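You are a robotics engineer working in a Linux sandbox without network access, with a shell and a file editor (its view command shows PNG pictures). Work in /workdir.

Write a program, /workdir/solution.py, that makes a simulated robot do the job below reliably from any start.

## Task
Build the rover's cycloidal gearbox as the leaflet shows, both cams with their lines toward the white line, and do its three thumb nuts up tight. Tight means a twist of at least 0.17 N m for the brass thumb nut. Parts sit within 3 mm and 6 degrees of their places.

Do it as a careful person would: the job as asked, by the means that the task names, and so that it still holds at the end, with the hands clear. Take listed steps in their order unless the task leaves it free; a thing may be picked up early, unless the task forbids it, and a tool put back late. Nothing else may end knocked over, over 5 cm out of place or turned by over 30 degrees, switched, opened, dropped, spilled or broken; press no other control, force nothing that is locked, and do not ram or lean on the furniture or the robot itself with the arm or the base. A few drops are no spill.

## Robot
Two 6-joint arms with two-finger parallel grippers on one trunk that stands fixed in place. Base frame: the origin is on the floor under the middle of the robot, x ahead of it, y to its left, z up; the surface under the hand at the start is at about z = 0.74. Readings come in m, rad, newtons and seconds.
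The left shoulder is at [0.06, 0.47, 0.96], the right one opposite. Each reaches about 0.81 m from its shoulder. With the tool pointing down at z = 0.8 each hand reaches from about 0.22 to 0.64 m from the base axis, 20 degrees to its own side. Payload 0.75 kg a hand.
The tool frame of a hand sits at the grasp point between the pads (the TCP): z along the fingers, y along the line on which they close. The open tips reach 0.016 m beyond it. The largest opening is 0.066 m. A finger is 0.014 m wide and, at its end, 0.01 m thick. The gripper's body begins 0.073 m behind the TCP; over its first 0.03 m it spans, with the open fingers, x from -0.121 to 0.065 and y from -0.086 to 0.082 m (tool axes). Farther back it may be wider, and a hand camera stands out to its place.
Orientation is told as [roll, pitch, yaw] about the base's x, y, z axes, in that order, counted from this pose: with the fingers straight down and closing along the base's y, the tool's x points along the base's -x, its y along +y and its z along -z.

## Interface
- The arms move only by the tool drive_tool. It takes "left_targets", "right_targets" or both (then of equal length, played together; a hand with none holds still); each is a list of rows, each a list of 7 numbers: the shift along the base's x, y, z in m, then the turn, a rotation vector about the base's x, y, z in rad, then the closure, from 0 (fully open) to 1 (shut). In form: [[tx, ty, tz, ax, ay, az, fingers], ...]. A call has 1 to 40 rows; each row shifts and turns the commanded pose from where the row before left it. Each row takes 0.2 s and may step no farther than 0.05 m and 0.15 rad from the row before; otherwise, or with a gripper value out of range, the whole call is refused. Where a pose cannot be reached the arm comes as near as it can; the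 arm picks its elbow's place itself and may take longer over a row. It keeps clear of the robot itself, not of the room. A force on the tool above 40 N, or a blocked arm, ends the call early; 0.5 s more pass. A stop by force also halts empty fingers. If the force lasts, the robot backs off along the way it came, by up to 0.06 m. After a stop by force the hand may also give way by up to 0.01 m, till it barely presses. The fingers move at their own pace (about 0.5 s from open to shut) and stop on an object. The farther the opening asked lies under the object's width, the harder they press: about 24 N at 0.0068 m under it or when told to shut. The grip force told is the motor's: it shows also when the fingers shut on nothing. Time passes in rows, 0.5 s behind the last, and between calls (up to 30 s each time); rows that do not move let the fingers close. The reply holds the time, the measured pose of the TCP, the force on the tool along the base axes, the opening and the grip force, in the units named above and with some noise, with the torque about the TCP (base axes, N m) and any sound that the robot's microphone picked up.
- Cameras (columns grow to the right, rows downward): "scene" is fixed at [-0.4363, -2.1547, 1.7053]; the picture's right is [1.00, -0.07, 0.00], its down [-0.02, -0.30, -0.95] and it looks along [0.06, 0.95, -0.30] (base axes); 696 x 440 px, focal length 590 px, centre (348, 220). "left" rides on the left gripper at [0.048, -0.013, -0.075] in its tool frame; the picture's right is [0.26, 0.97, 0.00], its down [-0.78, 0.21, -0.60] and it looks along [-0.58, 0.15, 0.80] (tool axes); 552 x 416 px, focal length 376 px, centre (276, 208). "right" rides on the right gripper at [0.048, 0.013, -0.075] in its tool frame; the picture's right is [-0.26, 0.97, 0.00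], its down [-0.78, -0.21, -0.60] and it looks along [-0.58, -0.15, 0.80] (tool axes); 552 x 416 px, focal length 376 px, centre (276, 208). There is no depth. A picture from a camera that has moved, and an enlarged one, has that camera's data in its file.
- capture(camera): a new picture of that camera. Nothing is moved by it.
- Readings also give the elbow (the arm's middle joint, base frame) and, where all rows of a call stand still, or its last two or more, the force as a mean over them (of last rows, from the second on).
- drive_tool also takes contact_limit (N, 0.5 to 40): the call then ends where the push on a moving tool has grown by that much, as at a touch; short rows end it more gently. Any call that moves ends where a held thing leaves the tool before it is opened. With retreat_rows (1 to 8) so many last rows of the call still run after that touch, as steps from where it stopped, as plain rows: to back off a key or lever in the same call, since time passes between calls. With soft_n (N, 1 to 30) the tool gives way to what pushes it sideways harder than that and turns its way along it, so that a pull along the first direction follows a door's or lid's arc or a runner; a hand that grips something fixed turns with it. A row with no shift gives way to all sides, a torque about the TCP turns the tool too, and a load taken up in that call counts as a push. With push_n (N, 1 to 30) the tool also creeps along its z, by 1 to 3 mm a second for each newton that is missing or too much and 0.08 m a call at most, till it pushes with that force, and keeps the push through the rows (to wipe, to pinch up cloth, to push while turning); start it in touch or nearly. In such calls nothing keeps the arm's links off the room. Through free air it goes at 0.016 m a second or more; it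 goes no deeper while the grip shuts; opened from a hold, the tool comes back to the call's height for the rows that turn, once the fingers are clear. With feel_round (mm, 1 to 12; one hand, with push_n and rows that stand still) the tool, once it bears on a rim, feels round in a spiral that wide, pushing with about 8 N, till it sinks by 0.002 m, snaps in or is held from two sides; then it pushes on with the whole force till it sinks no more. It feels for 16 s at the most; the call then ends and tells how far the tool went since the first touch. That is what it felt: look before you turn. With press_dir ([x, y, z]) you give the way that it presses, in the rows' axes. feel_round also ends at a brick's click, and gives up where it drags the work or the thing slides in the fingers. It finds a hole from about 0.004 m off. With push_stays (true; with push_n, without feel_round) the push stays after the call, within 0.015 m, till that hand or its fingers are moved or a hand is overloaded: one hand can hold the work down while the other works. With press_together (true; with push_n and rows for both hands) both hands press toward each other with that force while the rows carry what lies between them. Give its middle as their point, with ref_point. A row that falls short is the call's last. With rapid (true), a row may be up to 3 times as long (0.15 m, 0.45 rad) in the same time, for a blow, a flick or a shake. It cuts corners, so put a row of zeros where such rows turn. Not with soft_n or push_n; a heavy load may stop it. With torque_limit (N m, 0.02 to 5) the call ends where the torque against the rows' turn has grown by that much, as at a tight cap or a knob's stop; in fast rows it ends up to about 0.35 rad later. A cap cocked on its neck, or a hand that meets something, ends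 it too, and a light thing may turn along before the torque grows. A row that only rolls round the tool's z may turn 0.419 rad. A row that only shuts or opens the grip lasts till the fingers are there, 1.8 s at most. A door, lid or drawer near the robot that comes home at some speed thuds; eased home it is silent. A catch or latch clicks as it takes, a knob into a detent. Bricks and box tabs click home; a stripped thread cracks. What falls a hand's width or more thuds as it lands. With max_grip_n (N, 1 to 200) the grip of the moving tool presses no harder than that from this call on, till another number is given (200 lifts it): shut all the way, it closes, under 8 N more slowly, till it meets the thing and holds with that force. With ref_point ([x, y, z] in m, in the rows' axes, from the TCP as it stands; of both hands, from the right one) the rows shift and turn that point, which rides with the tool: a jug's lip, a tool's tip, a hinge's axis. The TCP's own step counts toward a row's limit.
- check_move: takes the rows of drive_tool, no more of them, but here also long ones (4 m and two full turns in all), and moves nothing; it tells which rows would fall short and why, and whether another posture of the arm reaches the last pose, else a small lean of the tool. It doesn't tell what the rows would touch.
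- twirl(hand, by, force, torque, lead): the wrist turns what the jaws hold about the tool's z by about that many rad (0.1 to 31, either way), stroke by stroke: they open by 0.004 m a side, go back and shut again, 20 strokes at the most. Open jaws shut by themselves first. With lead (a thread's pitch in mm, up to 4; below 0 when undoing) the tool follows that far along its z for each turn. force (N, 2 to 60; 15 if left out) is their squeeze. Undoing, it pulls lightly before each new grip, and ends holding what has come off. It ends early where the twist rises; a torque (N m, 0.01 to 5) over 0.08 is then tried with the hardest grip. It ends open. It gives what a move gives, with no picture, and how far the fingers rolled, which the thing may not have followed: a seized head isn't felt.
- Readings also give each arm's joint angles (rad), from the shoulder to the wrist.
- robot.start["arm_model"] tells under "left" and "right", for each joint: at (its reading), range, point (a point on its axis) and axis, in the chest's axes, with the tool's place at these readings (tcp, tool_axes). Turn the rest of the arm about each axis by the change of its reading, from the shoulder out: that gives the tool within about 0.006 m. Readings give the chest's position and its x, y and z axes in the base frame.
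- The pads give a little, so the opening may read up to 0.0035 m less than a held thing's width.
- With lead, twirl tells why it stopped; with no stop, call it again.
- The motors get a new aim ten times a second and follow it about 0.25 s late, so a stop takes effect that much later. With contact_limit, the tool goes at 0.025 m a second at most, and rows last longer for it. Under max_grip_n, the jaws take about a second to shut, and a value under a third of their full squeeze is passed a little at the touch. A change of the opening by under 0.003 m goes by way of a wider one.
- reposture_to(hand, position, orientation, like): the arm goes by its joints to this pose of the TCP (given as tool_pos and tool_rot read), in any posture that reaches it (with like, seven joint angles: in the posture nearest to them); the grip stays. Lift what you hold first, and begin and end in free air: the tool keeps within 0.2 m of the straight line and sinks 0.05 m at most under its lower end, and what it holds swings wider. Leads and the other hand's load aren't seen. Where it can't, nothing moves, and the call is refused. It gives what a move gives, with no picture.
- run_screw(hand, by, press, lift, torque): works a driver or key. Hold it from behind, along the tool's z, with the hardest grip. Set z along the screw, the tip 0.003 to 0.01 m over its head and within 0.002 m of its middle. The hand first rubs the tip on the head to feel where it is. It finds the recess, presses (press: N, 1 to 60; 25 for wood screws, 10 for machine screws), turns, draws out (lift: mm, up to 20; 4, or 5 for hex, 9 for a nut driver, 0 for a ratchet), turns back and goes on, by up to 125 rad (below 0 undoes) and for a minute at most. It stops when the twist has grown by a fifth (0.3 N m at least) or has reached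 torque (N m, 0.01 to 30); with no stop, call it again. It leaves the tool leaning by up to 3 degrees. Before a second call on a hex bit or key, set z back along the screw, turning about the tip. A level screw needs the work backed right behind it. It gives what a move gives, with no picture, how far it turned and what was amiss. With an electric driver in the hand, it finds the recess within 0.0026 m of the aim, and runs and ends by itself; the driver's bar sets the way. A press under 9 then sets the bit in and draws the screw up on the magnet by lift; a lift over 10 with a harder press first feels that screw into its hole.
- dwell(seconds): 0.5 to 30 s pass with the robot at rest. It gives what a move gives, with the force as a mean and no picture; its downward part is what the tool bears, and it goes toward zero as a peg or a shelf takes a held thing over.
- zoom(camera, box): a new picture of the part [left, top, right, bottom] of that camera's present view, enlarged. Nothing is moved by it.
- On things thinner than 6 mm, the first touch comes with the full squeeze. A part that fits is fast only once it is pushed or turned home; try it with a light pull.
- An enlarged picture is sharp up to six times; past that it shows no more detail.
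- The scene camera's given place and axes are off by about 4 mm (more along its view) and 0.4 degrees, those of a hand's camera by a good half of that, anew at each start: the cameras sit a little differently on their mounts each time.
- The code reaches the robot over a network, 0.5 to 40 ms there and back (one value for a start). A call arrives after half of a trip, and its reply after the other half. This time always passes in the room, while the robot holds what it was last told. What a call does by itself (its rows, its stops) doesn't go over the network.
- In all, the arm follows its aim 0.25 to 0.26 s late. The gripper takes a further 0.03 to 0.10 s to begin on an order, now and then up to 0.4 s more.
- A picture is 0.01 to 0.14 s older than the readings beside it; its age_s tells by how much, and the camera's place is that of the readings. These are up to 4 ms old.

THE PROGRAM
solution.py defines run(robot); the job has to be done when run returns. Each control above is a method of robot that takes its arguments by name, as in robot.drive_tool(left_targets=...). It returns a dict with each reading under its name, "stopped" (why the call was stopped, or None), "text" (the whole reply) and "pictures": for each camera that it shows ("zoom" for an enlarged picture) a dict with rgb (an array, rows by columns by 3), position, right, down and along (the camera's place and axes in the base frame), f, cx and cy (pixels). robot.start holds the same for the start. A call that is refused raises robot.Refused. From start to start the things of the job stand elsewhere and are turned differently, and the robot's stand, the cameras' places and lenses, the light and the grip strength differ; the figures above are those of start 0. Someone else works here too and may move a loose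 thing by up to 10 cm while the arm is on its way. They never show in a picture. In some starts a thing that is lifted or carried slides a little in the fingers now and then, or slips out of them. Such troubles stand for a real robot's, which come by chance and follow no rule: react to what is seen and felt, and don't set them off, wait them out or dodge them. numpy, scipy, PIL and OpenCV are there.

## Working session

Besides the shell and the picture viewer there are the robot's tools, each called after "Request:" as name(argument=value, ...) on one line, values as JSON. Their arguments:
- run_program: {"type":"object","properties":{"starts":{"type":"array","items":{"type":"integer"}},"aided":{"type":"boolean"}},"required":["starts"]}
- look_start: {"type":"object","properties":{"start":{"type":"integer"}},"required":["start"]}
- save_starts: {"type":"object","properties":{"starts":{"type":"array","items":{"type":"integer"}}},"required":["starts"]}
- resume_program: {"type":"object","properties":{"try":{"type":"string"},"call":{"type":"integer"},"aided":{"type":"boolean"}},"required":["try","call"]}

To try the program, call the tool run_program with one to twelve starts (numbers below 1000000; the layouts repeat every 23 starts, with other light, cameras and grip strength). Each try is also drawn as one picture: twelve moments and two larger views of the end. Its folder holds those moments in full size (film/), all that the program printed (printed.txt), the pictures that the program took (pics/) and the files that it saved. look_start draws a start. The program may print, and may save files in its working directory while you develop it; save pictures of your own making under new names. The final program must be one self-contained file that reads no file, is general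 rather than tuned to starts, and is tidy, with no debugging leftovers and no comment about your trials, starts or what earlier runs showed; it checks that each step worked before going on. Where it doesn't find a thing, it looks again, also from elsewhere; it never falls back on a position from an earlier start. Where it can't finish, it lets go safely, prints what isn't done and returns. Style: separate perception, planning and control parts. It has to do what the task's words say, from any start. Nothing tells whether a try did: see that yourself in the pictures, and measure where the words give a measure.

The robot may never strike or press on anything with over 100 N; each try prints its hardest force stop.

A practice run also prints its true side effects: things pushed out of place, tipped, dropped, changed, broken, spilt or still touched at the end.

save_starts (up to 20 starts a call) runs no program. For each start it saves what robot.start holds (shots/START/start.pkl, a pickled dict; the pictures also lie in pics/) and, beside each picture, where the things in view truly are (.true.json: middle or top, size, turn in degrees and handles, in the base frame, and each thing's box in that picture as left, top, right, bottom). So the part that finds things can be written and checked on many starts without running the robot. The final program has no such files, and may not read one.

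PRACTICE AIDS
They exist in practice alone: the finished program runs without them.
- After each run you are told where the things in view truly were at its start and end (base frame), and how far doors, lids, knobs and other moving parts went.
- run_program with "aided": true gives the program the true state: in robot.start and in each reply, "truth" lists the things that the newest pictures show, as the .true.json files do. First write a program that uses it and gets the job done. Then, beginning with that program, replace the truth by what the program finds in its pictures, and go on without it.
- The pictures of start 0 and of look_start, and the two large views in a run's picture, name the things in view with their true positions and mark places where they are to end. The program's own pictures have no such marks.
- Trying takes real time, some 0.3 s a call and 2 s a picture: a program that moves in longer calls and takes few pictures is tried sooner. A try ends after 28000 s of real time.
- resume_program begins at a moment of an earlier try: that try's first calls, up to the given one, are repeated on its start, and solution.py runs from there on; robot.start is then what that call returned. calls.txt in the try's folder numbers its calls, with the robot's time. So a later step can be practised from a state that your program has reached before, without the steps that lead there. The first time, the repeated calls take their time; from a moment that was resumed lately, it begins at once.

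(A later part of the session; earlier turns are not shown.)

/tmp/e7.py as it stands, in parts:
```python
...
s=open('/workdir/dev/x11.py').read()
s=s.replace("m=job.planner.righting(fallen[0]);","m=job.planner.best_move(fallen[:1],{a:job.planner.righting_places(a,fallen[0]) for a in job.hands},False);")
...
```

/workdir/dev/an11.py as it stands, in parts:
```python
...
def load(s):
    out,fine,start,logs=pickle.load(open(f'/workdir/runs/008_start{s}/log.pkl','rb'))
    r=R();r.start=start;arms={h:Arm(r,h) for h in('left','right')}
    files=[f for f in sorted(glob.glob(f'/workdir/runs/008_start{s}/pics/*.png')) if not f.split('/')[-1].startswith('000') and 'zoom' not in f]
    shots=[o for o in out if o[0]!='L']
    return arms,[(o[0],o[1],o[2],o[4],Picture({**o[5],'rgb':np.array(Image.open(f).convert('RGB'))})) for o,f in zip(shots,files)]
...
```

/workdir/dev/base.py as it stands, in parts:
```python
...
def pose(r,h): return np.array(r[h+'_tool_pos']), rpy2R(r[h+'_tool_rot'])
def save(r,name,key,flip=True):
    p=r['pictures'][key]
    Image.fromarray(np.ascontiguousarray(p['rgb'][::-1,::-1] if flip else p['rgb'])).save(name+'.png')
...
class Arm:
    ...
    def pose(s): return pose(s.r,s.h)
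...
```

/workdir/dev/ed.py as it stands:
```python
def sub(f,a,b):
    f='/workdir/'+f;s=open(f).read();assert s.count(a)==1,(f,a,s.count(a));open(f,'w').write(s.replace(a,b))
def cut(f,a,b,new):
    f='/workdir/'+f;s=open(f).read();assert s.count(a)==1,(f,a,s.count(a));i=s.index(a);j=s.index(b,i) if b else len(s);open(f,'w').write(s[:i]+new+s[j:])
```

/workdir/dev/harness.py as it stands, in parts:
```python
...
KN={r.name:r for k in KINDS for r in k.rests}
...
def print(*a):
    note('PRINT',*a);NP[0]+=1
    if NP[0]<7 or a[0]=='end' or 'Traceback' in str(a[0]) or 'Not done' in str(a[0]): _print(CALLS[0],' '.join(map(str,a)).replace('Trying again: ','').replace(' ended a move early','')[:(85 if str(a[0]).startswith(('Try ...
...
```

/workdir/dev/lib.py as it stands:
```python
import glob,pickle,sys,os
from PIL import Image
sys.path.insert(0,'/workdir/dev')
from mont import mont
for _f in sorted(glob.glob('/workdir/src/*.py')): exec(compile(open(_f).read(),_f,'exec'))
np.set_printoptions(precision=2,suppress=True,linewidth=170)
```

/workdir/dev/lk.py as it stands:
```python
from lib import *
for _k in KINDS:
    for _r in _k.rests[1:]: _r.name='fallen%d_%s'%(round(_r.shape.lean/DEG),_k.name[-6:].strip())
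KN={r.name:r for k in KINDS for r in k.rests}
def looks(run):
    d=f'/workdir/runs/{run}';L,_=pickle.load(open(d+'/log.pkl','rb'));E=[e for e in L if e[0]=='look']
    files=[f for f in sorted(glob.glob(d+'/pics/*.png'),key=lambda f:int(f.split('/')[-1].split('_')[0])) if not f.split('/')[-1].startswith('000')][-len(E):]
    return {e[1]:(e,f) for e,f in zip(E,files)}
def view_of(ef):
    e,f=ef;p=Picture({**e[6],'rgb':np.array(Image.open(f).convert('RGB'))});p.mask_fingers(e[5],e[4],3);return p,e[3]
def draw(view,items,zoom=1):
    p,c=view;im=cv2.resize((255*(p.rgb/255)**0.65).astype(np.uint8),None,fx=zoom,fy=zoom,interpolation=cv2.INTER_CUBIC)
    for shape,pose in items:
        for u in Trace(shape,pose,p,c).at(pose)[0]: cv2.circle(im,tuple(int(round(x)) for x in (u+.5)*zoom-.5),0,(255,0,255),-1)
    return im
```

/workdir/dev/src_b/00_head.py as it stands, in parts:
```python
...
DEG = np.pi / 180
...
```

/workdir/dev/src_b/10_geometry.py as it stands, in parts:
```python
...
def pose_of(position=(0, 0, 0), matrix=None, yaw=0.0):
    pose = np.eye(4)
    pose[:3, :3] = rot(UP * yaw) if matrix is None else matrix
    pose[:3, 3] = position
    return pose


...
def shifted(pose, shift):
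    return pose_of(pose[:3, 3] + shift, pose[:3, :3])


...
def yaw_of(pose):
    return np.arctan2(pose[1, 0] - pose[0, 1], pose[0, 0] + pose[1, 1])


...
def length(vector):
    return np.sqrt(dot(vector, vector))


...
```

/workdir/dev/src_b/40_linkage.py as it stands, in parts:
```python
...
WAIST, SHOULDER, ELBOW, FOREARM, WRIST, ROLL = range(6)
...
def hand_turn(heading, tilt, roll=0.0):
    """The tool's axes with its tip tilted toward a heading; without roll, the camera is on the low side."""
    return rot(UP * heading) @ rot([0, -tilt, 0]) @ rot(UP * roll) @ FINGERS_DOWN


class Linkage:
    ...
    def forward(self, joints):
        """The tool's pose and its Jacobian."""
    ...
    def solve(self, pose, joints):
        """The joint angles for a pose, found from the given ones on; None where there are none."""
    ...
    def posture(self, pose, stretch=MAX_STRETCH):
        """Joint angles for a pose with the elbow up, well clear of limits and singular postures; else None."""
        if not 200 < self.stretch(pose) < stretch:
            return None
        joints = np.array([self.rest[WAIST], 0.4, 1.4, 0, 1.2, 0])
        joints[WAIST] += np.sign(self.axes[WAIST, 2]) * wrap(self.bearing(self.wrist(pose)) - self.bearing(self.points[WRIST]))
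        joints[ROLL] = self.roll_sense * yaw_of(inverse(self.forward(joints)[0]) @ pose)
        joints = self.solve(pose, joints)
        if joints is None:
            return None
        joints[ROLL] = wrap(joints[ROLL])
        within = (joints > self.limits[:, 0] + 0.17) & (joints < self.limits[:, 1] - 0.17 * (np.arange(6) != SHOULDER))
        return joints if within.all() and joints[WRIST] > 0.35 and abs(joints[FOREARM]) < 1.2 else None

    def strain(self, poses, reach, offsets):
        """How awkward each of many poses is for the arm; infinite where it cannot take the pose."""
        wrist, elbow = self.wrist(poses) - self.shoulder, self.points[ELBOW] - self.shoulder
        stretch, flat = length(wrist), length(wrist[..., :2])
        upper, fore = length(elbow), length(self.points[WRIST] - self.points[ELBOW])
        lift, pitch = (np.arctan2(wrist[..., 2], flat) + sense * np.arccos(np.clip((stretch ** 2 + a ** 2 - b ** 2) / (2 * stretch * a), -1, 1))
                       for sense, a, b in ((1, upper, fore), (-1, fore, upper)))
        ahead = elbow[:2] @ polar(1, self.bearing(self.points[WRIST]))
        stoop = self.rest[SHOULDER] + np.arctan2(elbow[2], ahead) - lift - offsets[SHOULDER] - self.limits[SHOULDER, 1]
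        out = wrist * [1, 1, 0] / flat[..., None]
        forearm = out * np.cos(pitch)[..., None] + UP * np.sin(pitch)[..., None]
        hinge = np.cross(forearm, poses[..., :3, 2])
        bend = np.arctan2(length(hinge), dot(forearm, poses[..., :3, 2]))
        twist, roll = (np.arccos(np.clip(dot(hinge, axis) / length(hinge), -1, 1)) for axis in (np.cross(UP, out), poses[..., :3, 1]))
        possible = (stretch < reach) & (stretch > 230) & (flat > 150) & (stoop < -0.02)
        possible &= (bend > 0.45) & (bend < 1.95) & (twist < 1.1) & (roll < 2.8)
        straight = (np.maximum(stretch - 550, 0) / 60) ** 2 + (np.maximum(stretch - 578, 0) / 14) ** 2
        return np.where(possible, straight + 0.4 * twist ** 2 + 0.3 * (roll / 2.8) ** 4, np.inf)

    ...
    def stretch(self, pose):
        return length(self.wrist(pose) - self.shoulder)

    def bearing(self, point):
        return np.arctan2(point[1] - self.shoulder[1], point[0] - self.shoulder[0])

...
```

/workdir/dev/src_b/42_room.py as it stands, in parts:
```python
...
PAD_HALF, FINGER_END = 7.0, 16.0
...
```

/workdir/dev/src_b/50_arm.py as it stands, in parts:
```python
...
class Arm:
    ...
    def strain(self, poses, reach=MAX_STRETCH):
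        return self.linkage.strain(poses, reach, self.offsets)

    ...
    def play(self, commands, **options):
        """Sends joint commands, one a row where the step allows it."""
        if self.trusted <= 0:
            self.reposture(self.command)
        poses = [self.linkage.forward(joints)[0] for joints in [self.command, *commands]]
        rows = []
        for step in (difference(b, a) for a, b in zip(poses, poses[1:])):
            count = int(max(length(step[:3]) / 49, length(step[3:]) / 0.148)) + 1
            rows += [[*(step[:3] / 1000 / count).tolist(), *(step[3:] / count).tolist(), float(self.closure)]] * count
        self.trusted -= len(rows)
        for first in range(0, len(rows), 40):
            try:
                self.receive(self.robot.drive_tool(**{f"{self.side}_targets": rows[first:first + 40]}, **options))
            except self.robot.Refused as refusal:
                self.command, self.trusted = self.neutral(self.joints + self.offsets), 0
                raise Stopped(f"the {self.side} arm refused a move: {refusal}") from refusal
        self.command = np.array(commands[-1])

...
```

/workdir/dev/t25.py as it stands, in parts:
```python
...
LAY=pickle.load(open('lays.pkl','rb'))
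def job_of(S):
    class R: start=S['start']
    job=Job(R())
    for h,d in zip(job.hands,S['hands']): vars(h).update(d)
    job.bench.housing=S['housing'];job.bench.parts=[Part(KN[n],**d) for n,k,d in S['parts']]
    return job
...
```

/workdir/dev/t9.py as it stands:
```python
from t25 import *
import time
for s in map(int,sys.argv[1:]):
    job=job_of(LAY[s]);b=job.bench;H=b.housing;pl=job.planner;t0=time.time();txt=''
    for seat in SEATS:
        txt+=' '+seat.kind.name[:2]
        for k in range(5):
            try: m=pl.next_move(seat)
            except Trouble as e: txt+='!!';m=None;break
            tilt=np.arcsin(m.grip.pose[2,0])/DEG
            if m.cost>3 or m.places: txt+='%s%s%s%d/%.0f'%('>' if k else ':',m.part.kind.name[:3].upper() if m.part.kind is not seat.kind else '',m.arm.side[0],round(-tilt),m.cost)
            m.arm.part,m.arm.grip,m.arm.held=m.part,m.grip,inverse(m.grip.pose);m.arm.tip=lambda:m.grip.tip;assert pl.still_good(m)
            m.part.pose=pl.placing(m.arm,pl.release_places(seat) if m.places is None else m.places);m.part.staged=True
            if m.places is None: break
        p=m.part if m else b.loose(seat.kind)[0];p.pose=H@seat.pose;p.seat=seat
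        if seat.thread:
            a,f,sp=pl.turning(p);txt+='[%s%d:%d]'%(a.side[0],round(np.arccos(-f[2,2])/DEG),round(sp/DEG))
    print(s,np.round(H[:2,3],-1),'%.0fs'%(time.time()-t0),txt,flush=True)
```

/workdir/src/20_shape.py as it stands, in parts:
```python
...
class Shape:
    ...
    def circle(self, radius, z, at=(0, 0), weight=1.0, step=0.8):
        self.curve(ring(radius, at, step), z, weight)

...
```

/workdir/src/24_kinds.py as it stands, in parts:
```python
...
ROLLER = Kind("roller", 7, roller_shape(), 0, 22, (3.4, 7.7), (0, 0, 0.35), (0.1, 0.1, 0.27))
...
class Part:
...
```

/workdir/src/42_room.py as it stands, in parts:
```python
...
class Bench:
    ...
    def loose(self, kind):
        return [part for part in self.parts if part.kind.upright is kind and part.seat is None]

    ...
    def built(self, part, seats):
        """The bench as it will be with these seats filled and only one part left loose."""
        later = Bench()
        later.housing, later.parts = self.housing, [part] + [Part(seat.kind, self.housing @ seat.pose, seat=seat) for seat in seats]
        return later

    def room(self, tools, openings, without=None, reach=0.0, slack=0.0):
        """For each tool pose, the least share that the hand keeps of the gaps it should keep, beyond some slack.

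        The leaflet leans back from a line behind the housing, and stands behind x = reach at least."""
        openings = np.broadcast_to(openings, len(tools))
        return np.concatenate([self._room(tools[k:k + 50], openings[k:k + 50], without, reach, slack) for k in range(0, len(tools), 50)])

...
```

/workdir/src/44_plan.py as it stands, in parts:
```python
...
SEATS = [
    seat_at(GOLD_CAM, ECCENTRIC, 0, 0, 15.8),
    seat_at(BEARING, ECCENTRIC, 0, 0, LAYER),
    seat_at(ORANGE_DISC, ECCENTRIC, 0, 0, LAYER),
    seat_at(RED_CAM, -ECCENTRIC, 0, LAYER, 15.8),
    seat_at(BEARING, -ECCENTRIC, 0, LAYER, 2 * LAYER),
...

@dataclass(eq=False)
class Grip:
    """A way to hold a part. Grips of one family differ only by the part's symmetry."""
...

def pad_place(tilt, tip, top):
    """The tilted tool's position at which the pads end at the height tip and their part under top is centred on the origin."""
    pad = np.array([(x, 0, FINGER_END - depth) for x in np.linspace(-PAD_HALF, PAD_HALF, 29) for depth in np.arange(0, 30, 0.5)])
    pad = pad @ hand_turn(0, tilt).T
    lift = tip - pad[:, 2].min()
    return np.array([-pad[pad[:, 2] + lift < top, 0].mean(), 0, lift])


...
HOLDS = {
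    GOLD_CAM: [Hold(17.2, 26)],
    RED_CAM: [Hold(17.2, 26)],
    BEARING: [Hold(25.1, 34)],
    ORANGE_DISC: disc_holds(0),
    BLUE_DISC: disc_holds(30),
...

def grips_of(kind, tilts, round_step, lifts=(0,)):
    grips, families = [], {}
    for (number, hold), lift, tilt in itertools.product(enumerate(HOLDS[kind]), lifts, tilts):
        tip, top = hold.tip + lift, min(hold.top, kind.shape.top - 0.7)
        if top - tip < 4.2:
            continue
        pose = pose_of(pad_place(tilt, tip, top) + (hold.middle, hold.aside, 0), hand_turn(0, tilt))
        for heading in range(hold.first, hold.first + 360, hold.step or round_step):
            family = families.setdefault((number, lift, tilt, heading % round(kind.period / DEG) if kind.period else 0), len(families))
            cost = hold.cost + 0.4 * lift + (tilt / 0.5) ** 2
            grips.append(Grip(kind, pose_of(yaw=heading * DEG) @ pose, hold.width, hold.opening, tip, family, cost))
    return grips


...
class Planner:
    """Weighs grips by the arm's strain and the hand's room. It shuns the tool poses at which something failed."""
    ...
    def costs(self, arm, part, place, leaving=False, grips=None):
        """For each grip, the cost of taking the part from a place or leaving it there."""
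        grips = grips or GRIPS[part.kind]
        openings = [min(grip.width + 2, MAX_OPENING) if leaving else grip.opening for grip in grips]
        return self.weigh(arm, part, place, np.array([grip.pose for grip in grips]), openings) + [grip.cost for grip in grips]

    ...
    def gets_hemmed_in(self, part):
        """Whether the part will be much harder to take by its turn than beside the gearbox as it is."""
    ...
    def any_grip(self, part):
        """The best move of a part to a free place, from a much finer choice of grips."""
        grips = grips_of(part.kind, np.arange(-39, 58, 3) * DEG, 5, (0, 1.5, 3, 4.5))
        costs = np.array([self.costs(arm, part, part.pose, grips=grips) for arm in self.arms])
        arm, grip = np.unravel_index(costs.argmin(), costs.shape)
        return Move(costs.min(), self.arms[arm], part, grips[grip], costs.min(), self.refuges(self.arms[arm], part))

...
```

```bash
cd /workdir/dev; cat > t31.py <<'E'
from t25 import *
job=job_of(LAY[3]);b=job.bench;H=b.housing;pl=job.planner
print(H[:2,3])
for p in b.parts: print(p.kind.name,p.pose[:2,3].round(),(p.pose[:2,3]-H[:2,3]).round(),end='; ')
print()
for p in b.loose(ROLLER):
    if p.pose[0,3]>H[0,3]+50:
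        later=Planner(job.hands,b.built(p,SEATS[:12]));now=Planner(job.hands,b.built(p,[]))
        print(p.pose[:2,3],'hemmed',pl.gets_hemmed_in(p),[min(q.costs(a,p,p.pose).min() for a in job.hands) for q in(now,later,pl)],now.any_grip(p).cost,later.any_grip(p).cost,pl.any_grip(p).cost)
E
python t31.py; grep "MOVE\|PRINT" ../runs/039_start3/notes.txt | cut -c1-110 | head -50
```

```text
[ 498.78 -105.83]
blue disc [ 323. -157.] [-176.  -51.]; cover [ 551. -415.] [  52. -309.]; orange disc [645. 259.] [146. 365.]; thumb nut [ 653. -130.] [155. -24.]; gold cam [408. 124.] [-91. 229.]; thumb nut [ 342. -245.] [-156. -139.]; ball bearing [576.  46.] [ 77. 152.]; roller [533. 161.] [ 35. 267.]; roller [448.  83.] [-51. 188.]; red cam [ 486. -304.] [ -13. -198.]; roller [472. 219.] [-27. 325.]; roller [436.  18.] [-63. 124.]; roller [672.  88.] [173. 194.]; thumb nut [ 496. -212.] [  -3. -106.]; output hub [338. -30.] [-161.   76.]; roller [395. 168.] [-104.  274.]; roller [597. -45.] [98. 61.]; ball bearing [ 344. -398.] [-155. -292.]; 
[671.9   88.12] hemmed False [np.float64(2.6199416865253418), np.float64(2.6199416865253418), np.float64(2.6199416865253418)] 2.6199416865253418 2.6199416865253418 2.6199416865253418
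[596.62 -45.14] hemmed False [np.float64(inf), np.float64(inf), np.float64(inf)] inf inf inf
97 PRINT 18 parts [ 499.05 -106.48]
97 MOVE roller right tilt 30 cost 15.76 w 16.00 stage [597. -46.] t=239
99 PRINT Trying again: the roller is no longer where it was seen.
100 MOVE gold cam left tilt 0 cost 1.93 w 17.20 stage [409. 122.] t=236
115 MOVE gold cam right tilt 6 cost 0.34 w 17.20 seat [336.  42.] t=261
136 MOVE ball bearing right tilt 0 cost 0.34 w 25.10 seat [ 344. -399.] t=330
152 MOVE orange disc left tilt 12 cost 2.82 w 58.20 stage [646. 258.] t=295
167 MOVE orange disc right tilt 6 cost 0.91 w 58.20 seat [365.  41.] t=369
183 MOVE red cam right tilt 6 cost 0.45 w 17.20 seat [ 486. -304.] t=432
203 MOVE ball bearing left tilt 24 cost 2.90 w 25.10 stage [578.  46.] t=400
219 MOVE ball bearing right tilt 6 cost 0.46 w 25.10 seat [336.  42.] t=479
236 MOVE blue disc right tilt 6 cost 0.52 w 58.20 seat [ 326. -161.] t=540
267 MOVE roller right tilt 12 cost 0.84 w 16.00 seat [436.  18.] t=592
284 MOVE roller right tilt 30 cost 2.60 w 16.00 seat [448.  81.] t=623
300 MOVE roller left tilt 0 cost 2.38 w 16.00 stage [395. 167.] t=508
316 MOVE roller right tilt 12 cost 0.88 w 16.00 seat [363.  42.] t=659
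332 MOVE roller left tilt 0 cost 2.34 w 16.00 stage [534. 160.] t=688
347 MOVE roller right tilt 12 cost 0.81 w 16.00 seat [363.  41.] t=723
363 MOVE roller left tilt 0 cost 2.75 w 16.00 stage [472. 219.] t=752
378 MOVE roller right tilt 6 cost 1.25 w 16.00 seat [332.  45.] t=786
396 MOVE roller left tilt 42 cost 4.02 w 16.00 stage [672.  88.] t=815
411 MOVE roller right tilt 6 cost 0.49 w 16.00 seat [ 332. -168.] t=853
431 PRINT Trying again: there is no room to take hold of the roller.
432 PRINT Trying again: there is no room to take hold of the roller.
433 PRINT Trying again: there is no room to take hold of the roller.
435 PRINT Trying again: there is no room to take hold of the roller.
436 PRINT Trying again: there is no room to take hold of the roller.
437 PRINT Trying again: there is no room to take hold of the roller.
438 PRINT Trying again: there is no room to take hold of the roller.
439 PRINT Trying again: there is no room to take hold of the roller.
440 PRINT Trying again: there is no room to take hold of the roller.
441 PRINT Trying again: there is no room to take hold of the roller.
442 PRINT Trying again: there is no room to take hold of the roller.
443 PRINT Trying again: there is no room to take hold of the roller.
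444 PRINT Trying again: there is no room to take hold of the roller.
446 PRINT Trying again: there is no room to take hold of the roller.
447 PRINT Trying again: there is no room to take hold of the roller.
448 PRINT Trying again: there is no room to take hold of the roller.
449 PRINT Trying again: there is no room to take hold of the roller.
450 PRINT Trying again: there is no room to take hold of the roller.
451 PRINT Trying again: there is no room to take hold of the roller.
452 PRINT Trying again: there is no room to take hold of the roller.
453 PRINT Not done the roller could not be fitted
```

```bash
cd /workdir; for d in runs/*_start3 runs/*_start26 runs/*_start49; do [ -f $d/notes.txt ] && { echo $d $(grep -c MOVE $d/notes.txt) $(tail -1 $d/printed.txt | cut -c1-60); grep -A14 "MOVE roller.*\[59[0-9]\. -4" $d/notes.txt | cut -c1-120 | head -16; }; done 2>/dev/null | tail -80
```

```text
runs/033_start3 4
runs/038_start3 49 535 Not done the roller could not be fitted
458 MOVE roller left tilt 57 cost 5.59 w 16.00 stage [597. -45.] t=928
458 MOVE roller left tilt 57 cost 5.59 w 16.00 stage [597. -45.] t=928
461  locate 0.92 303 [-0.29 -1.07  0.23] 0.3
463 PRINT Trying again: the left arm ended a move early: it fell short of a pose.
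465 MOVE roller left tilt 57 cost 8.57 w 16.00 stage [596. -46.] t=990
465 MOVE roller left tilt 57 cost 8.57 w 16.00 stage [596. -46.] t=990
468  locate 0.90 322 [ 0.09 -0.84  0.25] 9.3
469 PRINT Trying again: the left arm ended a move early: it fell short of a pose.
471 MOVE roller left tilt 57 cost 11.49 w 16.00 stage [596. -47.] t=1006
471 MOVE roller left tilt 57 cost 11.49 w 16.00 stage [596. -47.] t=1006
474  locate 0.91 310 [0.19 0.18 0.26] -9.7
475 PRINT Trying again: the left arm ended a move early: it fell short of a pose.
477 MOVE roller left tilt 57 cost 14.34 w 16.00 stage [597. -47.] t=1023
477 MOVE roller left tilt 57 cost 14.34 w 16.00 stage [597. -47.] t=1023
480  locate 0.85 322 [0.01 0.03 0.42] 2.6
481 PRINT Trying again: the left arm ended a move early: it fell short of a pose.
runs/039_start3 20 453 Not done the roller could not be fitted
97 MOVE roller right tilt 30 cost 15.76 w 16.00 stage [597. -46.] t=239
99  locate 0.00 0 [-0. -0.  0.] 0.0 
99 PRINT Trying again: the roller is no longer where it was seen.
100 MOVE gold cam left tilt 0 cost 1.93 w 17.20 stage [409. 122.] t=236
104  locate 0.88 324 [-0.56 -0.02  0.01] -1.2 
104  locate 0.95 376 [ 0.27  0.18 -0.01] 1.6 
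104  locate 0.99 269 [-0.12  0.23 -0.09] -0.4 
106  locate 0.97 268 [ 0.44 -0.15 -0.06] 0.1 
107  inch [-0.6   0.6  -1.15] [ 0.12 -0.37  0.01]
108  opening 0.00 16.00 32.60
109  held 0.94 196 [0.   0.12 0.38] [-0.13  0.08  0.31]
111  held 0.98 194 [-0.1   0.01  0.14] [-0.19 -0.18 -0.19]
114  opening 19.70 19.80 0.10
115 MOVE gold cam right tilt 6 cost 0.34 w 17.20 seat [336.  42.] t=261
119  locate 0.78 224 [ 3.98  1.32 -0.03] 55.7 
```

```bash
cd /workdir/dev; cat > t31.py <<'E'
from t25 import *
job=job_of(LAY[3]);b=job.bench;H=b.housing;pl=job.planner
p=[p for p in b.loose(ROLLER) if length(p.pose[:2,3]-(597,-45))<10][0]
for arm in job.hands:
  print(arm.side,arm.offsets)
  for roll in (0,-10,10,-20,20):
    out=[]
    for middle in (0,-3,-5,-7):
        P=[];T=[]
        for tilt in np.arange(20,72,2):
            for tip in (3,7,12.5,15,17):
                base=pose_of(pad_place(tilt*DEG,tip,21.3)+(middle,0,0),hand_turn(0,tilt*DEG,roll*DEG))
                for hd in np.arange(-100,101,4)*DEG+arm.linkage.bearing(p.pose[:3,3]):
                    T.append(pose_of(p.pose[:3,3],yaw=hd)@base);P.append((tilt,tip,hd/DEG))
        T=np.array(T);P=np.array(P);s=arm.strain(T);ok=np.isfinite(s)
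        if ok.any():
            r=b.room(T[ok],25,p,640);k=r.argmax();out.append('m%d: n%d room %.2f %s str %.0f strain %.1f'%(middle,(r>0.15).sum(),r[k],P[ok][k].round(),arm.linkage.stretch(T[ok][k]),s[ok][k]))
    print(roll,' | '.join(out))
E
python t31.py
```

```text
left [-0.01 -0.01  0.    0.05 -0.03  0.05]
0 
-10 
10 
-20 
20 
right [-0.01  0.   -0.   -0.01  0.04 -0.03]
0 m0: n0 room 0.00 [32.  3. 14.] str 587 strain 0.9 | m-3: n0 room 0.00 [32. 15. 70.] str 592 strain 1.5 | m-5: n0 room 0.00 [32. 15. 70.] str 590 strain 1.3 | m-7: n0 room 0.00 [30. 17. 66.] str 589 strain 1.1
-10 m0: n1 room 0.27 [28. 17. 38.] str 587 strain 0.8 | m-3: n1 room 0.30 [26. 17. 38.] str 591 strain 1.3 | m-5: n0 room 0.06 [26. 17. 38.] str 589 strain 1.0 | m-7: n0 room 0.00 [30. 17. 66.] str 589 strain 1.1
10 m0: n0 room 0.00 [32.  3. 14.] str 587 strain 0.9 | m-3: n0 room 0.00 [32.  3. 62.] str 585 strain 0.6 | m-5: n0 room 0.00 [30.  3. 62.] str 588 strain 1.0 | m-7: n0 room 0.00 [30.  3. 62.] str 586 strain 0.8
-20 m0: n5 room 0.39 [30. 17. 42.] str 581 strain 0.3 | m-3: n7 room 0.53 [26. 17. 46.] str 592 strain 1.5 | m-5: n8 room 0.53 [26. 17. 46.] str 590 strain 1.2 | m-7: n4 room 0.35 [26. 17. 42.] str 587 strain 0.8
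20 m0: n0 room 0.00 [30.  7. 62.] str 591 strain 1.4 | m-3: n0 room 0.00 [30.  7. 58.] str 585 strain 0.7 | m-5: n0 room 0.00 [28.  7. 58.] str 589 strain 1.1 | m-7: n0 room 0.00 [28.  7. 58.] str 587 strain 0.9
```

```bash
cd /workdir/dev; cat > t32.py <<'E'
from t25 import *
im=np.full((900,1300,3),255,np.uint8);D=[]
col={'rol':(0,0,0),'thu':(200,150,0),'bal':(120,120,120),'gol':(200,200,0),'red':(255,0,0),'ora':(255,120,0),'blu':(0,0,255),'out':(200,0,200),'cov':(0,160,0)}
for s,S in LAY.items():
    H=S['housing'][:2,3]
    for n,k,d in S['parts']:
        p=d['pose'][:2,3];r=p-H;D.append((min(length(p-(60,470)),length(p-(60,-470))),length(r),KN[n].shape.radius,s,n,*p))
        cv2.circle(im,(int(650-r[1]*1.4),int(450-r[0]*1.4)),int(KN[n].shape.radius*1.4) if n!='cover' else 8,col[n[:3]],1)
cv2.circle(im,(650,450),97,(0,0,0),2);Image.fromarray(im[100:800]).save('/workdir/pics/a.png')
for x in sorted(D,reverse=True)[:14]: print('%.0f R%.0f r%.0f L%d %s %.0f %.0f'%x)
print(sorted(round(x[1]-x[2]) for x in D)[:20])
print([(s,S['housing'][:2,3].round().tolist(),round(yaw_of(S['housing'])/DEG)) for s,S in LAY.items()])
E
python t32.py
```

```text
725 R180 r26 L10 output hub 662 -67
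721 R260 r8 L3 roller 672 88
708 R170 r12 L0 thumb nut 607 20
702 R120 r12 L1 thumb nut 613 38
694 R224 r12 L10 thumb nut 669 -138
687 R226 r8 L4 roller 644 109
684 R115 r8 L3 roller 597 -45
684 R157 r12 L3 thumb nut 653 -130
680 R197 r13 L10 ball bearing 649 131
676 R174 r12 L5 thumb nut 611 -78
671 R145 r32 L5 blue disc 586 53
668 R171 r13 L3 ball bearing 576 46
662 R141 r32 L8 orange disc 591 -74
655 R156 r8 L8 roller 566 55
[93, 107, 107, 108, 108, 111, 112, 112, 113, 113, 113, 114, 116, 118, 120, 120, 121, 122, 124, 124]
[(0, [450.0, -45.0], -89), (1, [501.0, -5.0], -90), (2, [398.0, -94.0], -89), (3, [499.0, -106.0], -91), (4, [445.0, 1.0], -90), (5, [453.0, -6.0], -91), (6, [400.0, 1.0], -90), (7, [401.0, -98.0], -90), (8, [452.0, -52.0], -90), (9, [498.0, 51.0], -90), (10, [497.0, 4.0], -90), (11, [450.0, 50.0], -90)]
```

View /workdir/pics/a.png

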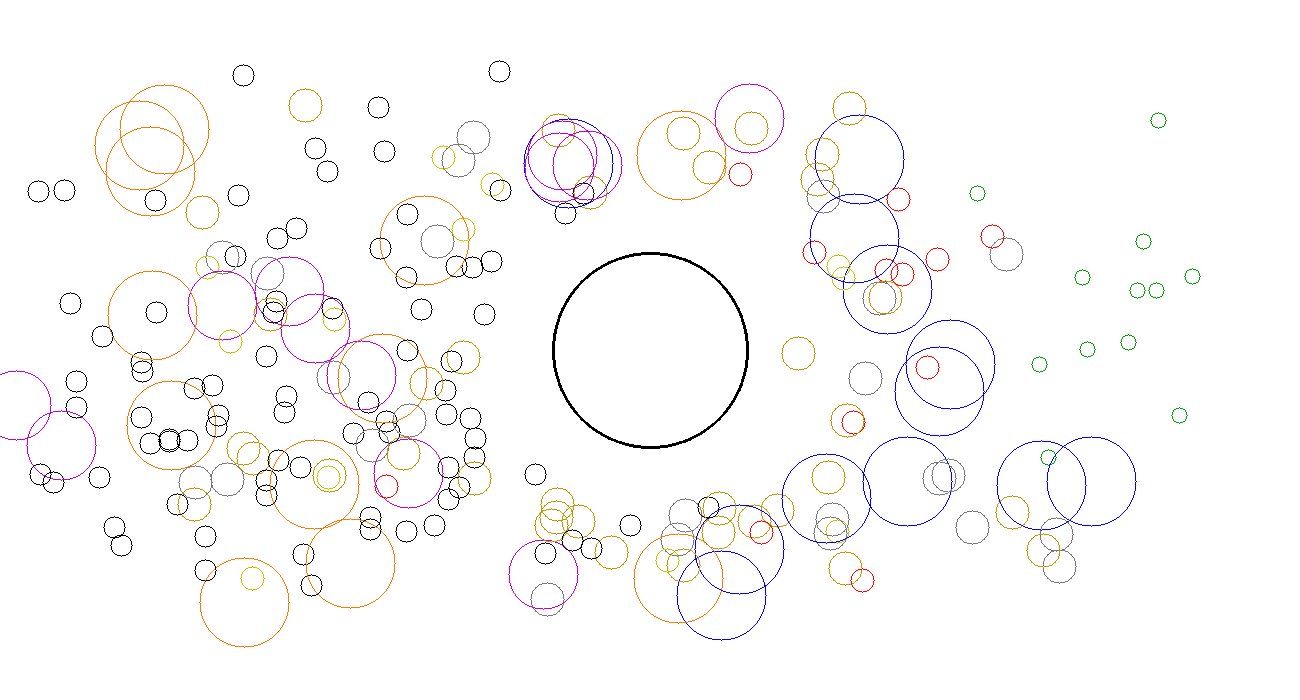

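```bash
cd /workdir/dev; cat > t31.py <<'E'
from t25 import *
job=job_of(LAY[3]);b=job.bench;H=b.housing;pl=job.planner
p=[p for p in b.loose(ROLLER) if length(p.pose[:2,3]-(597,-45))<10][0]
b.parts=[p]
arm=job.hands[0];L=arm.linkage;print(L.limits.T,L.shoulder)
for middle,tip in((0,12.5),(-4,12.5),(-4,7),(-7,7),(-7,3),(-9,3)):
  for hd in (0,-12,12):
    out=[]
    for tilt in (44,48,52,56,60,64):
        T=pose_of(p.pose[:3,3],yaw=L.bearing(p.pose[:3,3])+hd*DEG)@pose_of(pad_place(tilt*DEG,tip,21.3)+(middle,0,0),hand_turn(0,tilt*DEG))
        q=L.solve(T,[0.7,1.1,0.7,-0.5*np.sign(hd),0.4,0])
        out.append('%d:-'%tilt if q is None else '%d:s%.0f q%.3f f%.1f b%.2f r%.1f'%(tilt,L.stretch(T),q[1],q[3],q[4],b.room(T[None],25,p,640)[0]))
    print(middle,tip,hd,' | '.join(out))
E
python t31.py; grep -h "out of reach\|fall short\|fell short" ../runs/038_start3/calls.txt | head -3; sed -n 460,466p ../runs/038_start3/calls.txt | cut -c1-250
```

```text
[[-3.05 -1.82  0.03 -3.05 -1.83 -3.05]
 [ 3.05  1.22  3.11  3.05  2.2   3.05]] [ 60.  470.  960.1]
0 12.5 0 44:s601 q1.325 f-0.0 b0.59 r0.0 | 48:s592 q1.260 f-0.0 b0.42 r0.2 | 52:s584 q1.226 f-0.0 b0.27 r0.0 | 56:s577 q1.210 f-0.0 b0.14 r0.0 | 60:s572 q1.206 f-0.0 b0.02 r0.0 | 64:s568 q1.212 f0.0 b-0.09 r-0.4
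0 12.5 -12 44:s605 q1.391 f0.3 b0.70 r1.5 | 48:s596 q1.294 f0.4 b0.51 r2.0 | 52:s588 q1.255 f0.6 b0.38 r2.0 | 56:s582 q1.236 f0.9 b0.29 r1.8 | 60:s577 q1.231 f1.3 b0.25 r1.8 | 64:s573 q1.236 f1.8 b0.25 r-0.4
0 12.5 12 44:s605 q1.391 f-0.3 b0.70 r-0.5 | 48:s596 q1.294 f-0.4 b0.51 r0.0 | 52:s588 q1.255 f-0.6 b0.38 r0.0 | 56:s582 q1.236 f-0.9 b0.29 r0.0 | 60:s577 q1.231 f-1.3 b0.25 r0.0 | 64:s573 q1.236 f-1.8 b0.25 r-0.4
-4 12.5 0 44:s597 q1.283 f-0.0 b0.55 r0.1 | 48:s588 q1.232 f-0.0 b0.39 r0.0 | 52:s580 q1.204 f-0.0 b0.25 r0.1 | 56:s573 q1.191 f-0.0 b0.12 r0.0 | 60:s568 q1.188 f0.0 b-0.00 r0.0 | 64:s564 q1.195 f0.0 b-0.11 r-0.4
-4 12.5 -12 44:s601 q1.326 f0.3 b0.63 r1.9 | 48:s592 q1.262 f0.4 b0.48 r2.6 | 52:s585 q1.231 f0.6 b0.36 r2.6 | 56:s578 q1.215 f1.0 b0.28 r2.4 | 60:s573 q1.212 f1.4 b0.24 r2.3 | 64:s569 q1.218 f1.8 b0.26 r-0.4
-4 12.5 12 44:s601 q1.326 f-0.3 b0.63 r-0.5 | 48:s592 q1.263 f-0.4 b0.48 r0.0 | 52:s585 q1.231 f-0.6 b0.36 r0.0 | 56:s578 q1.215 f-1.0 b0.28 r0.0 | 60:s573 q1.212 f-1.4 b0.24 r0.0 | 64:s569 q1.218 f-1.8 b0.26 r-0.4
-4 7 0 44:s598 q1.306 f-0.0 b0.55 r0.0 | 48:s590 q1.253 f-0.0 b0.39 r0.0 | 52:s582 q1.225 f-0.0 b0.25 r0.0 | 56:s576 q1.213 f-0.0 b0.12 r0.0 | 60:s571 q1.213 f0.0 b0.01 r0.0 | 64:s568 q1.221 f0.0 b-0.10 r-3.2
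-4 7 -12 44:s602 q1.355 f0.3 b0.64 r1.8 | 48:s594 q1.285 f0.4 b0.48 r2.1 | 52:s587 q1.253 f0.6 b0.36 r1.8 | 56:s581 q1.239 f0.9 b0.28 r1.7 | 60:s576 q1.237 f1.4 b0.24 r0.4 | 64:s573 q1.245 f1.8 b0.26 r-3.2
-4 7 12 44:s602 q1.355 f-0.3 b0.64 r0.0 | 48:s594 q1.285 f-0.4 b0.48 r0.0 | 52:s587 q1.253 f-0.6 b0.36 r0.0 | 56:s581 q1.239 f-0.9 b0.28 r0.0 | 60:s576 q1.237 f-1.4 b0.24 r0.0 | 64:s573 q1.245 f-1.8 b0.26 r-3.2
-7 7 0 44:s595 q1.279 f-0.0 b0.53 r0.1 | 48:s587 q1.233 f-0.0 b0.37 r0.0 | 52:s579 q1.209 f-0.0 b0.23 r0.0 | 56:s573 q1.199 f-0.0 b0.11 r0.0 | 60:s568 q1.199 f0.0 b-0.01 r0.0 | 64:s565 q1.209 f0.0 b-0.12 r-3.2
-7 7 -12 44:s599 q1.318 f0.3 b0.61 r2.1 | 48:s591 q1.263 f0.5 b0.46 r2.5 | 52:s584 q1.235 f0.7 b0.35 r2.2 | 56:s578 q1.223 f1.0 b0.27 r2.1 | 60:s573 q1.223 f1.4 b0.24 r0.4 | 64:s570 q1.232 f1.9 b0.26 r-3.2
-7 7 12 44:s599 q1.318 f-0.3 b0.61 r0.0 | 48:s591 q1.263 f-0.5 b0.46 r0.0 | 52:s584 q1.235 f-0.7 b0.35 r0.0 | 56:s578 q1.224 f-1.0 b0.27 r0.0 | 60:s573 q1.223 f-1.4 b0.24 r0.0 | 64:s570 q1.232 f-1.9 b0.26 r-3.2
-7 3 0 44:s597 q1.303 f-0.0 b0.54 r0.0 | 48:s589 q1.254 f-0.0 b0.38 r0.0 | 52:s582 q1.230 f-0.0 b0.24 r0.0 | 56:s576 q1.219 f-0.0 b0.12 r0.0 | 60:s571 q1.218 f0.0 b-0.00 r-1.6 | 64:s567 q1.225 f0.0 b-0.12 r-5.2
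-7 3 -12 44:s601 q1.347 f0.3 b0.62 r0.0 | 48:s593 q1.286 f0.4 b0.47 r0.0 | 52:s586 q1.257 f0.6 b0.36 r0.0 | 56:s581 q1.244 f1.0 b0.28 r0.0 | 60:s576 q1.242 f1.4 b0.24 r-1.6 | 64:s572 q1.249 f1.8 b0.26 r-5.2
-7 3 12 44:s601 q1.347 f-0.3 b0.62 r0.0 | 48:s593 q1.286 f-0.4 b0.47 r0.0 | 52:s586 q1.257 f-0.6 b0.36 r0.0 | 56:s581 q1.245 f-1.0 b0.28 r0.0 | 60:s576 q1.242 f-1.4 b0.24 r-1.6 | 64:s572 q1.249 f-1.8 b0.26 r-5.2
-9 3 0 44:s595 q1.285 f-0.0 b0.52 r0.0 | 48:s587 q1.241 f-0.0 b0.36 r0.0 | 52:s580 q1.219 f-0.0 b0.23 r0.0 | 56:s574 q1.209 f-0.0 b0.10 r0.0 | 60:s569 q1.209 f0.0 b-0.01 r-1.6 | 64:s565 q1.217 f0.0 b-0.13 r-5.2
-9 3 -12 44:s599 q1.324 f0.3 b0.60 r0.0 | 48:s591 q1.271 f0.5 b0.46 r0.0 | 52:s584 q1.246 f0.7 b0.35 r0.0 | 56:s579 q1.234 f1.0 b0.27 r0.0 | 60:s574 q1.233 f1.4 b0.24 r-1.6 | 64:s571 q1.241 f1.9 b0.26 r-5.2
-9 3 12 44:s599 q1.325 f-0.3 b0.60 r0.0 | 48:s591 q1.271 f-0.5 b0.46 r0.0 | 52:s584 q1.246 f-0.7 b0.35 r0.0 | 56:s579 q1.234 f-1.0 b0.27 r0.0 | 60:s574 q1.233 f-1.4 b0.24 r-1.6 | 64:s571 q1.241 f-1.9 b0.26 r-5.2
460 983.6 s drive_tool
461 983.7 s capture
462 984.8 s reposture_to
463 985.9 s drive_tool
464 986.7 s reposture_to
465 990.5 s drive_tool
466 998.0 s drive_tool
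```

```bash
cd /workdir/dev; cat > e1.py <<'E'
from ed import *
sub('src/40_linkage.py',"joints[WRIST] > 0.35 and","joints[WRIST] > 0.12 and")
sub('src/40_linkage.py','''(flat > 150) & (stoop < -0.02)
        possible &= (bend > 0.45) & (bend < 1.95) & (twist < 1.1) & (roll < 2.8)
        straight = (np.maximum(stretch - 550, 0) / 60) ** 2 + (np.maximum(stretch - 578, 0) / 14) ** 2
        return np.where(possible, straight + 0.4 * twist ** 2 + 0.3 * (roll / 2.8) ** 4, np.inf)''','''(flat > 150) & (stoop < -0.008)
        possible &= (bend > 0.15) & (bend < 1.95) & (twist < 1.1) & (roll < 2.8)
        straight = (np.maximum(stretch - 550, 0) / 60) ** 2 + (np.maximum(stretch - 578, 0) / 14) ** 2
        near_limits = np.maximum(stoop + 0.02, 0) * 300 + np.maximum(0.45 - bend, 0) * 20 + 2.0 * (bend < 0.45)
        return np.where(possible, straight + near_limits + 0.4 * twist ** 2 + 0.3 * (roll / 2.8) ** 4, np.inf)''')
sub('src/44_plan.py','''def grips_of(kind, tilts, round_step, lifts=(0,)):
    grips, families = [], {}
    for (number, hold), lift, tilt in itertools.product(enumerate(HOLDS[kind]), lifts, tilts):''','''def grips_of(kind, tilts, round_step, lifts=(0,), shorts=(0,)):
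    """The pads may sit higher than a hold has them, by a lift, and stop short of its middle."""
    grips, families = [], {}
    for (number, hold), lift, short, tilt in itertools.product(enumerate(HOLDS[kind]), lifts, shorts, tilts):''')
sub('src/44_plan.py',"+ (hold.middle, hold.aside, 0), hand_turn(0, tilt))","+ (hold.middle - short * np.sign(tilt), hold.aside, 0), hand_turn(0, tilt))")
sub('src/44_plan.py',"(number, lift, tilt, heading %","(number, lift, short, tilt, heading %")
sub('src/44_plan.py',"hold.cost + 0.4 * lift + (tilt","hold.cost + 0.4 * lift + 0.5 * short + (tilt")
sub('src/44_plan.py',"np.arange(-39, 58, 3) * DEG, 5, (0, 1.5, 3, 4.5))","np.arange(-39, 61, 3) * DEG, 4, (0, 1.5, 3, 4.5), (0, 4))")
sub('src/50_arm.py','''        poses = [self.linkage.forward(joints)[0] for joints in [self.command, *commands]]''','''        commands = np.clip(commands, *(self.linkage.limits + (0.002, -0.002)).T)
        poses = [self.linkage.forward(joints)[0] for joints in [self.command, *commands]]''')
E
python e1.py; cat > t31.py <<'E'
from t25 import *
import time
job=job_of(LAY[3]);b=job.bench;H=b.housing;pl=job.planner
p=[p for p in b.loose(ROLLER) if length(p.pose[:2,3]-(597,-45))<10][0]
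for d in ((0,0),(2,0),(0,-3),(3,-3),(-3,0)):
  q=Part(ROLLER,shifted(p.pose,(*d,0)))
  for seats in([],SEATS[:12]):
    t=time.time();m=Planner(job.hands,b.built(q,seats)).any_grip(q);T=q.pose@m.grip.pose
    print(d,len(seats),'%.1fs'%(time.time()-t),m.cost,m.arm.side,np.arcsin(m.grip.pose[2,0])/DEG,m.grip.tip,m.grip.cost,m.arm.linkage.posture(T))
E
python t31.py; python t9.py 3
```

```text
(0, 0) 0 2.4s 13.319846793666008 left -51.0 17.0 6.969239635460916 [ 0.75  1.2   0.77  0.22  0.29 -0.26]
(0, 0) 12 3.2s 13.319846793666008 left -51.0 17.0 6.969239635460916 [ 0.75  1.2   0.77  0.22  0.29 -0.26]
(2, 0) 0 2.2s 14.474859066263056 left -53.99999999999998 17.0 7.353057584392168 [ 0.72  1.2   0.8   0.6   0.25 -0.69]
(2, 0) 12 2.5s 14.474859066263056 left -53.99999999999998 17.0 7.353057584392168 [ 0.72  1.2   0.8   0.6   0.25 -0.69]
(0, -3) 0 1.9s 15.426414355443946 left -53.99999999999998 17.0 7.353057584392168 [ 0.73  1.2   0.8   0.58  0.25 -0.67]
(0, -3) 12 2.5s 15.426414355443946 left -53.99999999999998 17.0 7.353057584392168 [ 0.73  1.2   0.8   0.58  0.25 -0.67]
(3, -3) 0 2.2s 17.631168148139317 left -53.99999999999999 17.0 7.353057584392168 [ 0.75  1.2   0.79  0.31  0.22 -0.35]
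(3, -3) 12 2.4s 17.631168148139317 left -53.99999999999999 17.0 7.353057584392168 [ 0.75  1.2   0.79  0.31  0.22 -0.35]
(-3, 0) 0 1.7s 12.11647498910785 left -51.0 14.0 5.769239635460917 [ 0.75  1.19  0.79  0.22  0.28 -0.26]
(-3, 0) 12 2.5s 12.11647498910785 left -51.0 14.0 5.769239635460917 [ 0.75  1.19  0.79  0.22  0.28 -0.26]
3 [ 500. -110.] 91s  go:l0/2 ba or:l12/4 re ba:l24/3 bl ro ro ro:l0/2 ro:l0/3 ro:l0/3 ro:l42/4 ro:l51/13 ou co th[r0:307] th[r36:127] th:r30/3[r0:315]
```

```bash
cd /workdir/dev; cat > e1.py <<'E'
from ed import *
cut('src/44_plan.py','def pad_place(tilt, tip, top):','@dataclass\nclass Hold','''def pad_place(tilt, tip, top, shallow=False):
    """The tilted tool's position at which the pads end at the height tip and their part under top is centred on the origin.

    In a shallow grip only a fifth of that part reaches past the origin."""
    pad = np.array([(x, 0, FINGER_END - depth) for x in np.linspace(-PAD_HALF, PAD_HALF, 29) for depth in np.arange(0, 30, 0.5)])
    pad = pad @ hand_turn(0, tilt).T
    lift = tip - pad[:, 2].min()
    covering = pad[pad[:, 2] + lift < top, 0]
    return np.array([-np.quantile(covering, 0.5 + 0.3 * np.sign(tilt)) if shallow else -covering.mean(), 0, lift])


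''')
sub('src/44_plan.py','''lifts=(0,), shorts=(0,)):
    """The pads may sit higher than a hold has them, by a lift, and stop short of its middle."""''','''lifts=(0,), shallows=(False,)):
    """The grips at each of a kind's holds; the pads may sit higher than the hold has them, by a lift."""''')
sub('src/44_plan.py',"lift, short, tilt in itertools.product(enumerate(HOLDS[kind]), lifts, shorts, tilts)","lift, shallow, tilt in itertools.product(enumerate(HOLDS[kind]), lifts, shallows, tilts)")
sub('src/44_plan.py',"pad_place(tilt, tip, top) + (hold.middle - short * np.sign(tilt), hold.aside, 0)","pad_place(tilt, tip, top, shallow) + (hold.middle, hold.aside, 0)")
sub('src/44_plan.py',"(number, lift, short, tilt, heading %","(number, lift, shallow, tilt, heading %")
sub('src/44_plan.py',"0.4 * lift + 0.5 * short + (tilt","0.4 * lift + shallow * (1.5 + 0.6 * lift) + (tilt")
sub('src/44_plan.py',"(0, 1.5, 3, 4.5), (0, 4))","(0, 1.5, 3, 4.5), (False, True))")
E
python e1.py; python t31.py
```

```text
(0, 0) 0 2.9s 15.24907949039343 left -53.99999999999999 17.0 5.353057584392169 [ 0.75  1.2   0.79  0.31  0.22 -0.35]
(0, 0) 12 3.7s 15.24907949039343 left -53.99999999999999 17.0 5.353057584392169 [ 0.75  1.2   0.79  0.31  0.22 -0.35]
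(2, 0) 0 2.7s 17.45866727172701 left -56.99999999999999 17.0 5.7588079875480656 [ 0.72  1.21  0.81  0.84  0.2  -0.93]
(2, 0) 12 3.9s 17.45866727172701 left -56.99999999999999 17.0 5.7588079875480656 [ 0.72  1.21  0.81  0.84  0.2  -0.93]
(0, -3) 0 2.5s 19.324616595792474 left -56.99999999999999 15.5 8.458807987548065 [ 0.73  1.2   0.83  0.87  0.19 -0.95]
(0, -3) 12 4.0s 19.324616595792474 left -56.99999999999999 15.5 8.458807987548065 [ 0.73  1.2   0.83  0.87  0.19 -0.95]
(3, -3) 0 2.7s inf left 39.0 12.5 1.8532923819823348 None
(3, -3) 12 3.2s inf left 39.0 12.5 1.8532923819823348 None
(-3, 0) 0 2.8s 12.274634771630952 left -53.99999999999998 12.5 5.053057584392169 [ 0.73  1.2   0.82  0.63  0.23 -0.72]
(-3, 0) 12 3.3s 12.274634771630952 left -53.99999999999998 12.5 5.053057584392169 [ 0.73  1.2   0.82  0.63  0.23 -0.72]
```

```bash
cd /workdir/dev; cat > t33.py <<'E'
from lk import *
O=[]
for d in sorted(glob.glob('/workdir/runs/03[5-9]_start*')+glob.glob('/workdir/runs/04*_start*')):
    try: L,st=pickle.load(open(d+'/log.pkl','rb'))
    except Exception: continue
    if not st: continue
    S=pickle.loads(st[min(st)]);O.append((int(d.split('start')[1]),*[h['offsets'][1] for h in S['hands']],*[h['offsets'][2] for h in S['hands']]))
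O=dict((o[0],o[1:]) for o in O)
print({k:(np.array(v[:2])*1000).round().astype(int).tolist() for k,v in O.items()})
L,st=pickle.load(open('/workdir/runs/038_start3/log.pkl','rb'))
for e in L:
    if e[0]=='call' and e[1] in(460,462,463,469) and 'time_s' in e[4]: print(e[1],e[4]['left_joint angles'],e[4]['text'][:260].replace('\n',' '))
E
python t33.py
```

```text
{2: [1, -3], 9: [3, 6], 0: [1, -2], 1: [3, 1], 10: [1, -2], 11: [0, -6], 3: [-5, 1], 4: [2, 2], 5: [-5, -6], 7: [2, 5], 8: [4, 8], 24: [2, 2], 27: [1, 0], 28: [-3, -6], 33: [3, -4], 6: [0, 1]}
460 [0.654, 1.155, 0.0, 0.864, 1.105, 0.457, -1.447] time_s: 983.6 left_tool_pos: [0.578, -0.0265, 0.7832] left_tool_rot: [0.124, -0.961, -1.304] left_force: [8.8, -6.8, -2.7] left_wrist_torque: [0.0, 0.11, -0.06] left_gripper_width: 0.0497 left_finger_force: 0.0 left_joint angles: [0.654, 1.155, 0.0, 0.864, 1.1
462 [0.654, 1.155, 0.0, 0.864, 1.101, 0.457, -1.447] time_s: 984.8 left_tool_pos: [0.5779, -0.0263, 0.783] left_tool_rot: [0.126, -0.962, -1.307] left_force: [0.2, -0.1, -0.8] left_wrist_torque: [-0.02, -0.02, 0.0] left_gripper_width: 0.0497 left_finger_force: 0.0 left_joint angles: [0.654, 1.155, 0.0, 0.864, 1.
463 [0.667, 1.227, 0.0, 0.733, 0.983, 0.478, -1.309] time_s: 985.9 left_tool_pos: [0.5822, -0.0383, 0.7762] left_tool_rot: [0.122, -0.955, -1.302] left_force: [-13.2, 10.2, 5.7] left_wrist_torque: [0.03, -0.08, -0.01] left_gripper_width: 0.0247 left_finger_force: 0.1 left_joint angles: [0.667, 1.227, 0.0, 0.733,
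469 [0.665, 1.229, 0.0, 0.733, 0.99, 0.483, -1.314] time_s: 1002.2 left_tool_pos: [0.5821, -0.0376, 0.7755] left_tool_rot: [0.115, -0.956, -1.298] left_force: [-12.9, 9.7, 5.7] left_wrist_torque: [-0.02, 0.01, -0.13] left_gripper_width: 0.0247 left_finger_force: 0.0 left_joint angles: [0.665, 1.229, 0.0, 0.733,
```

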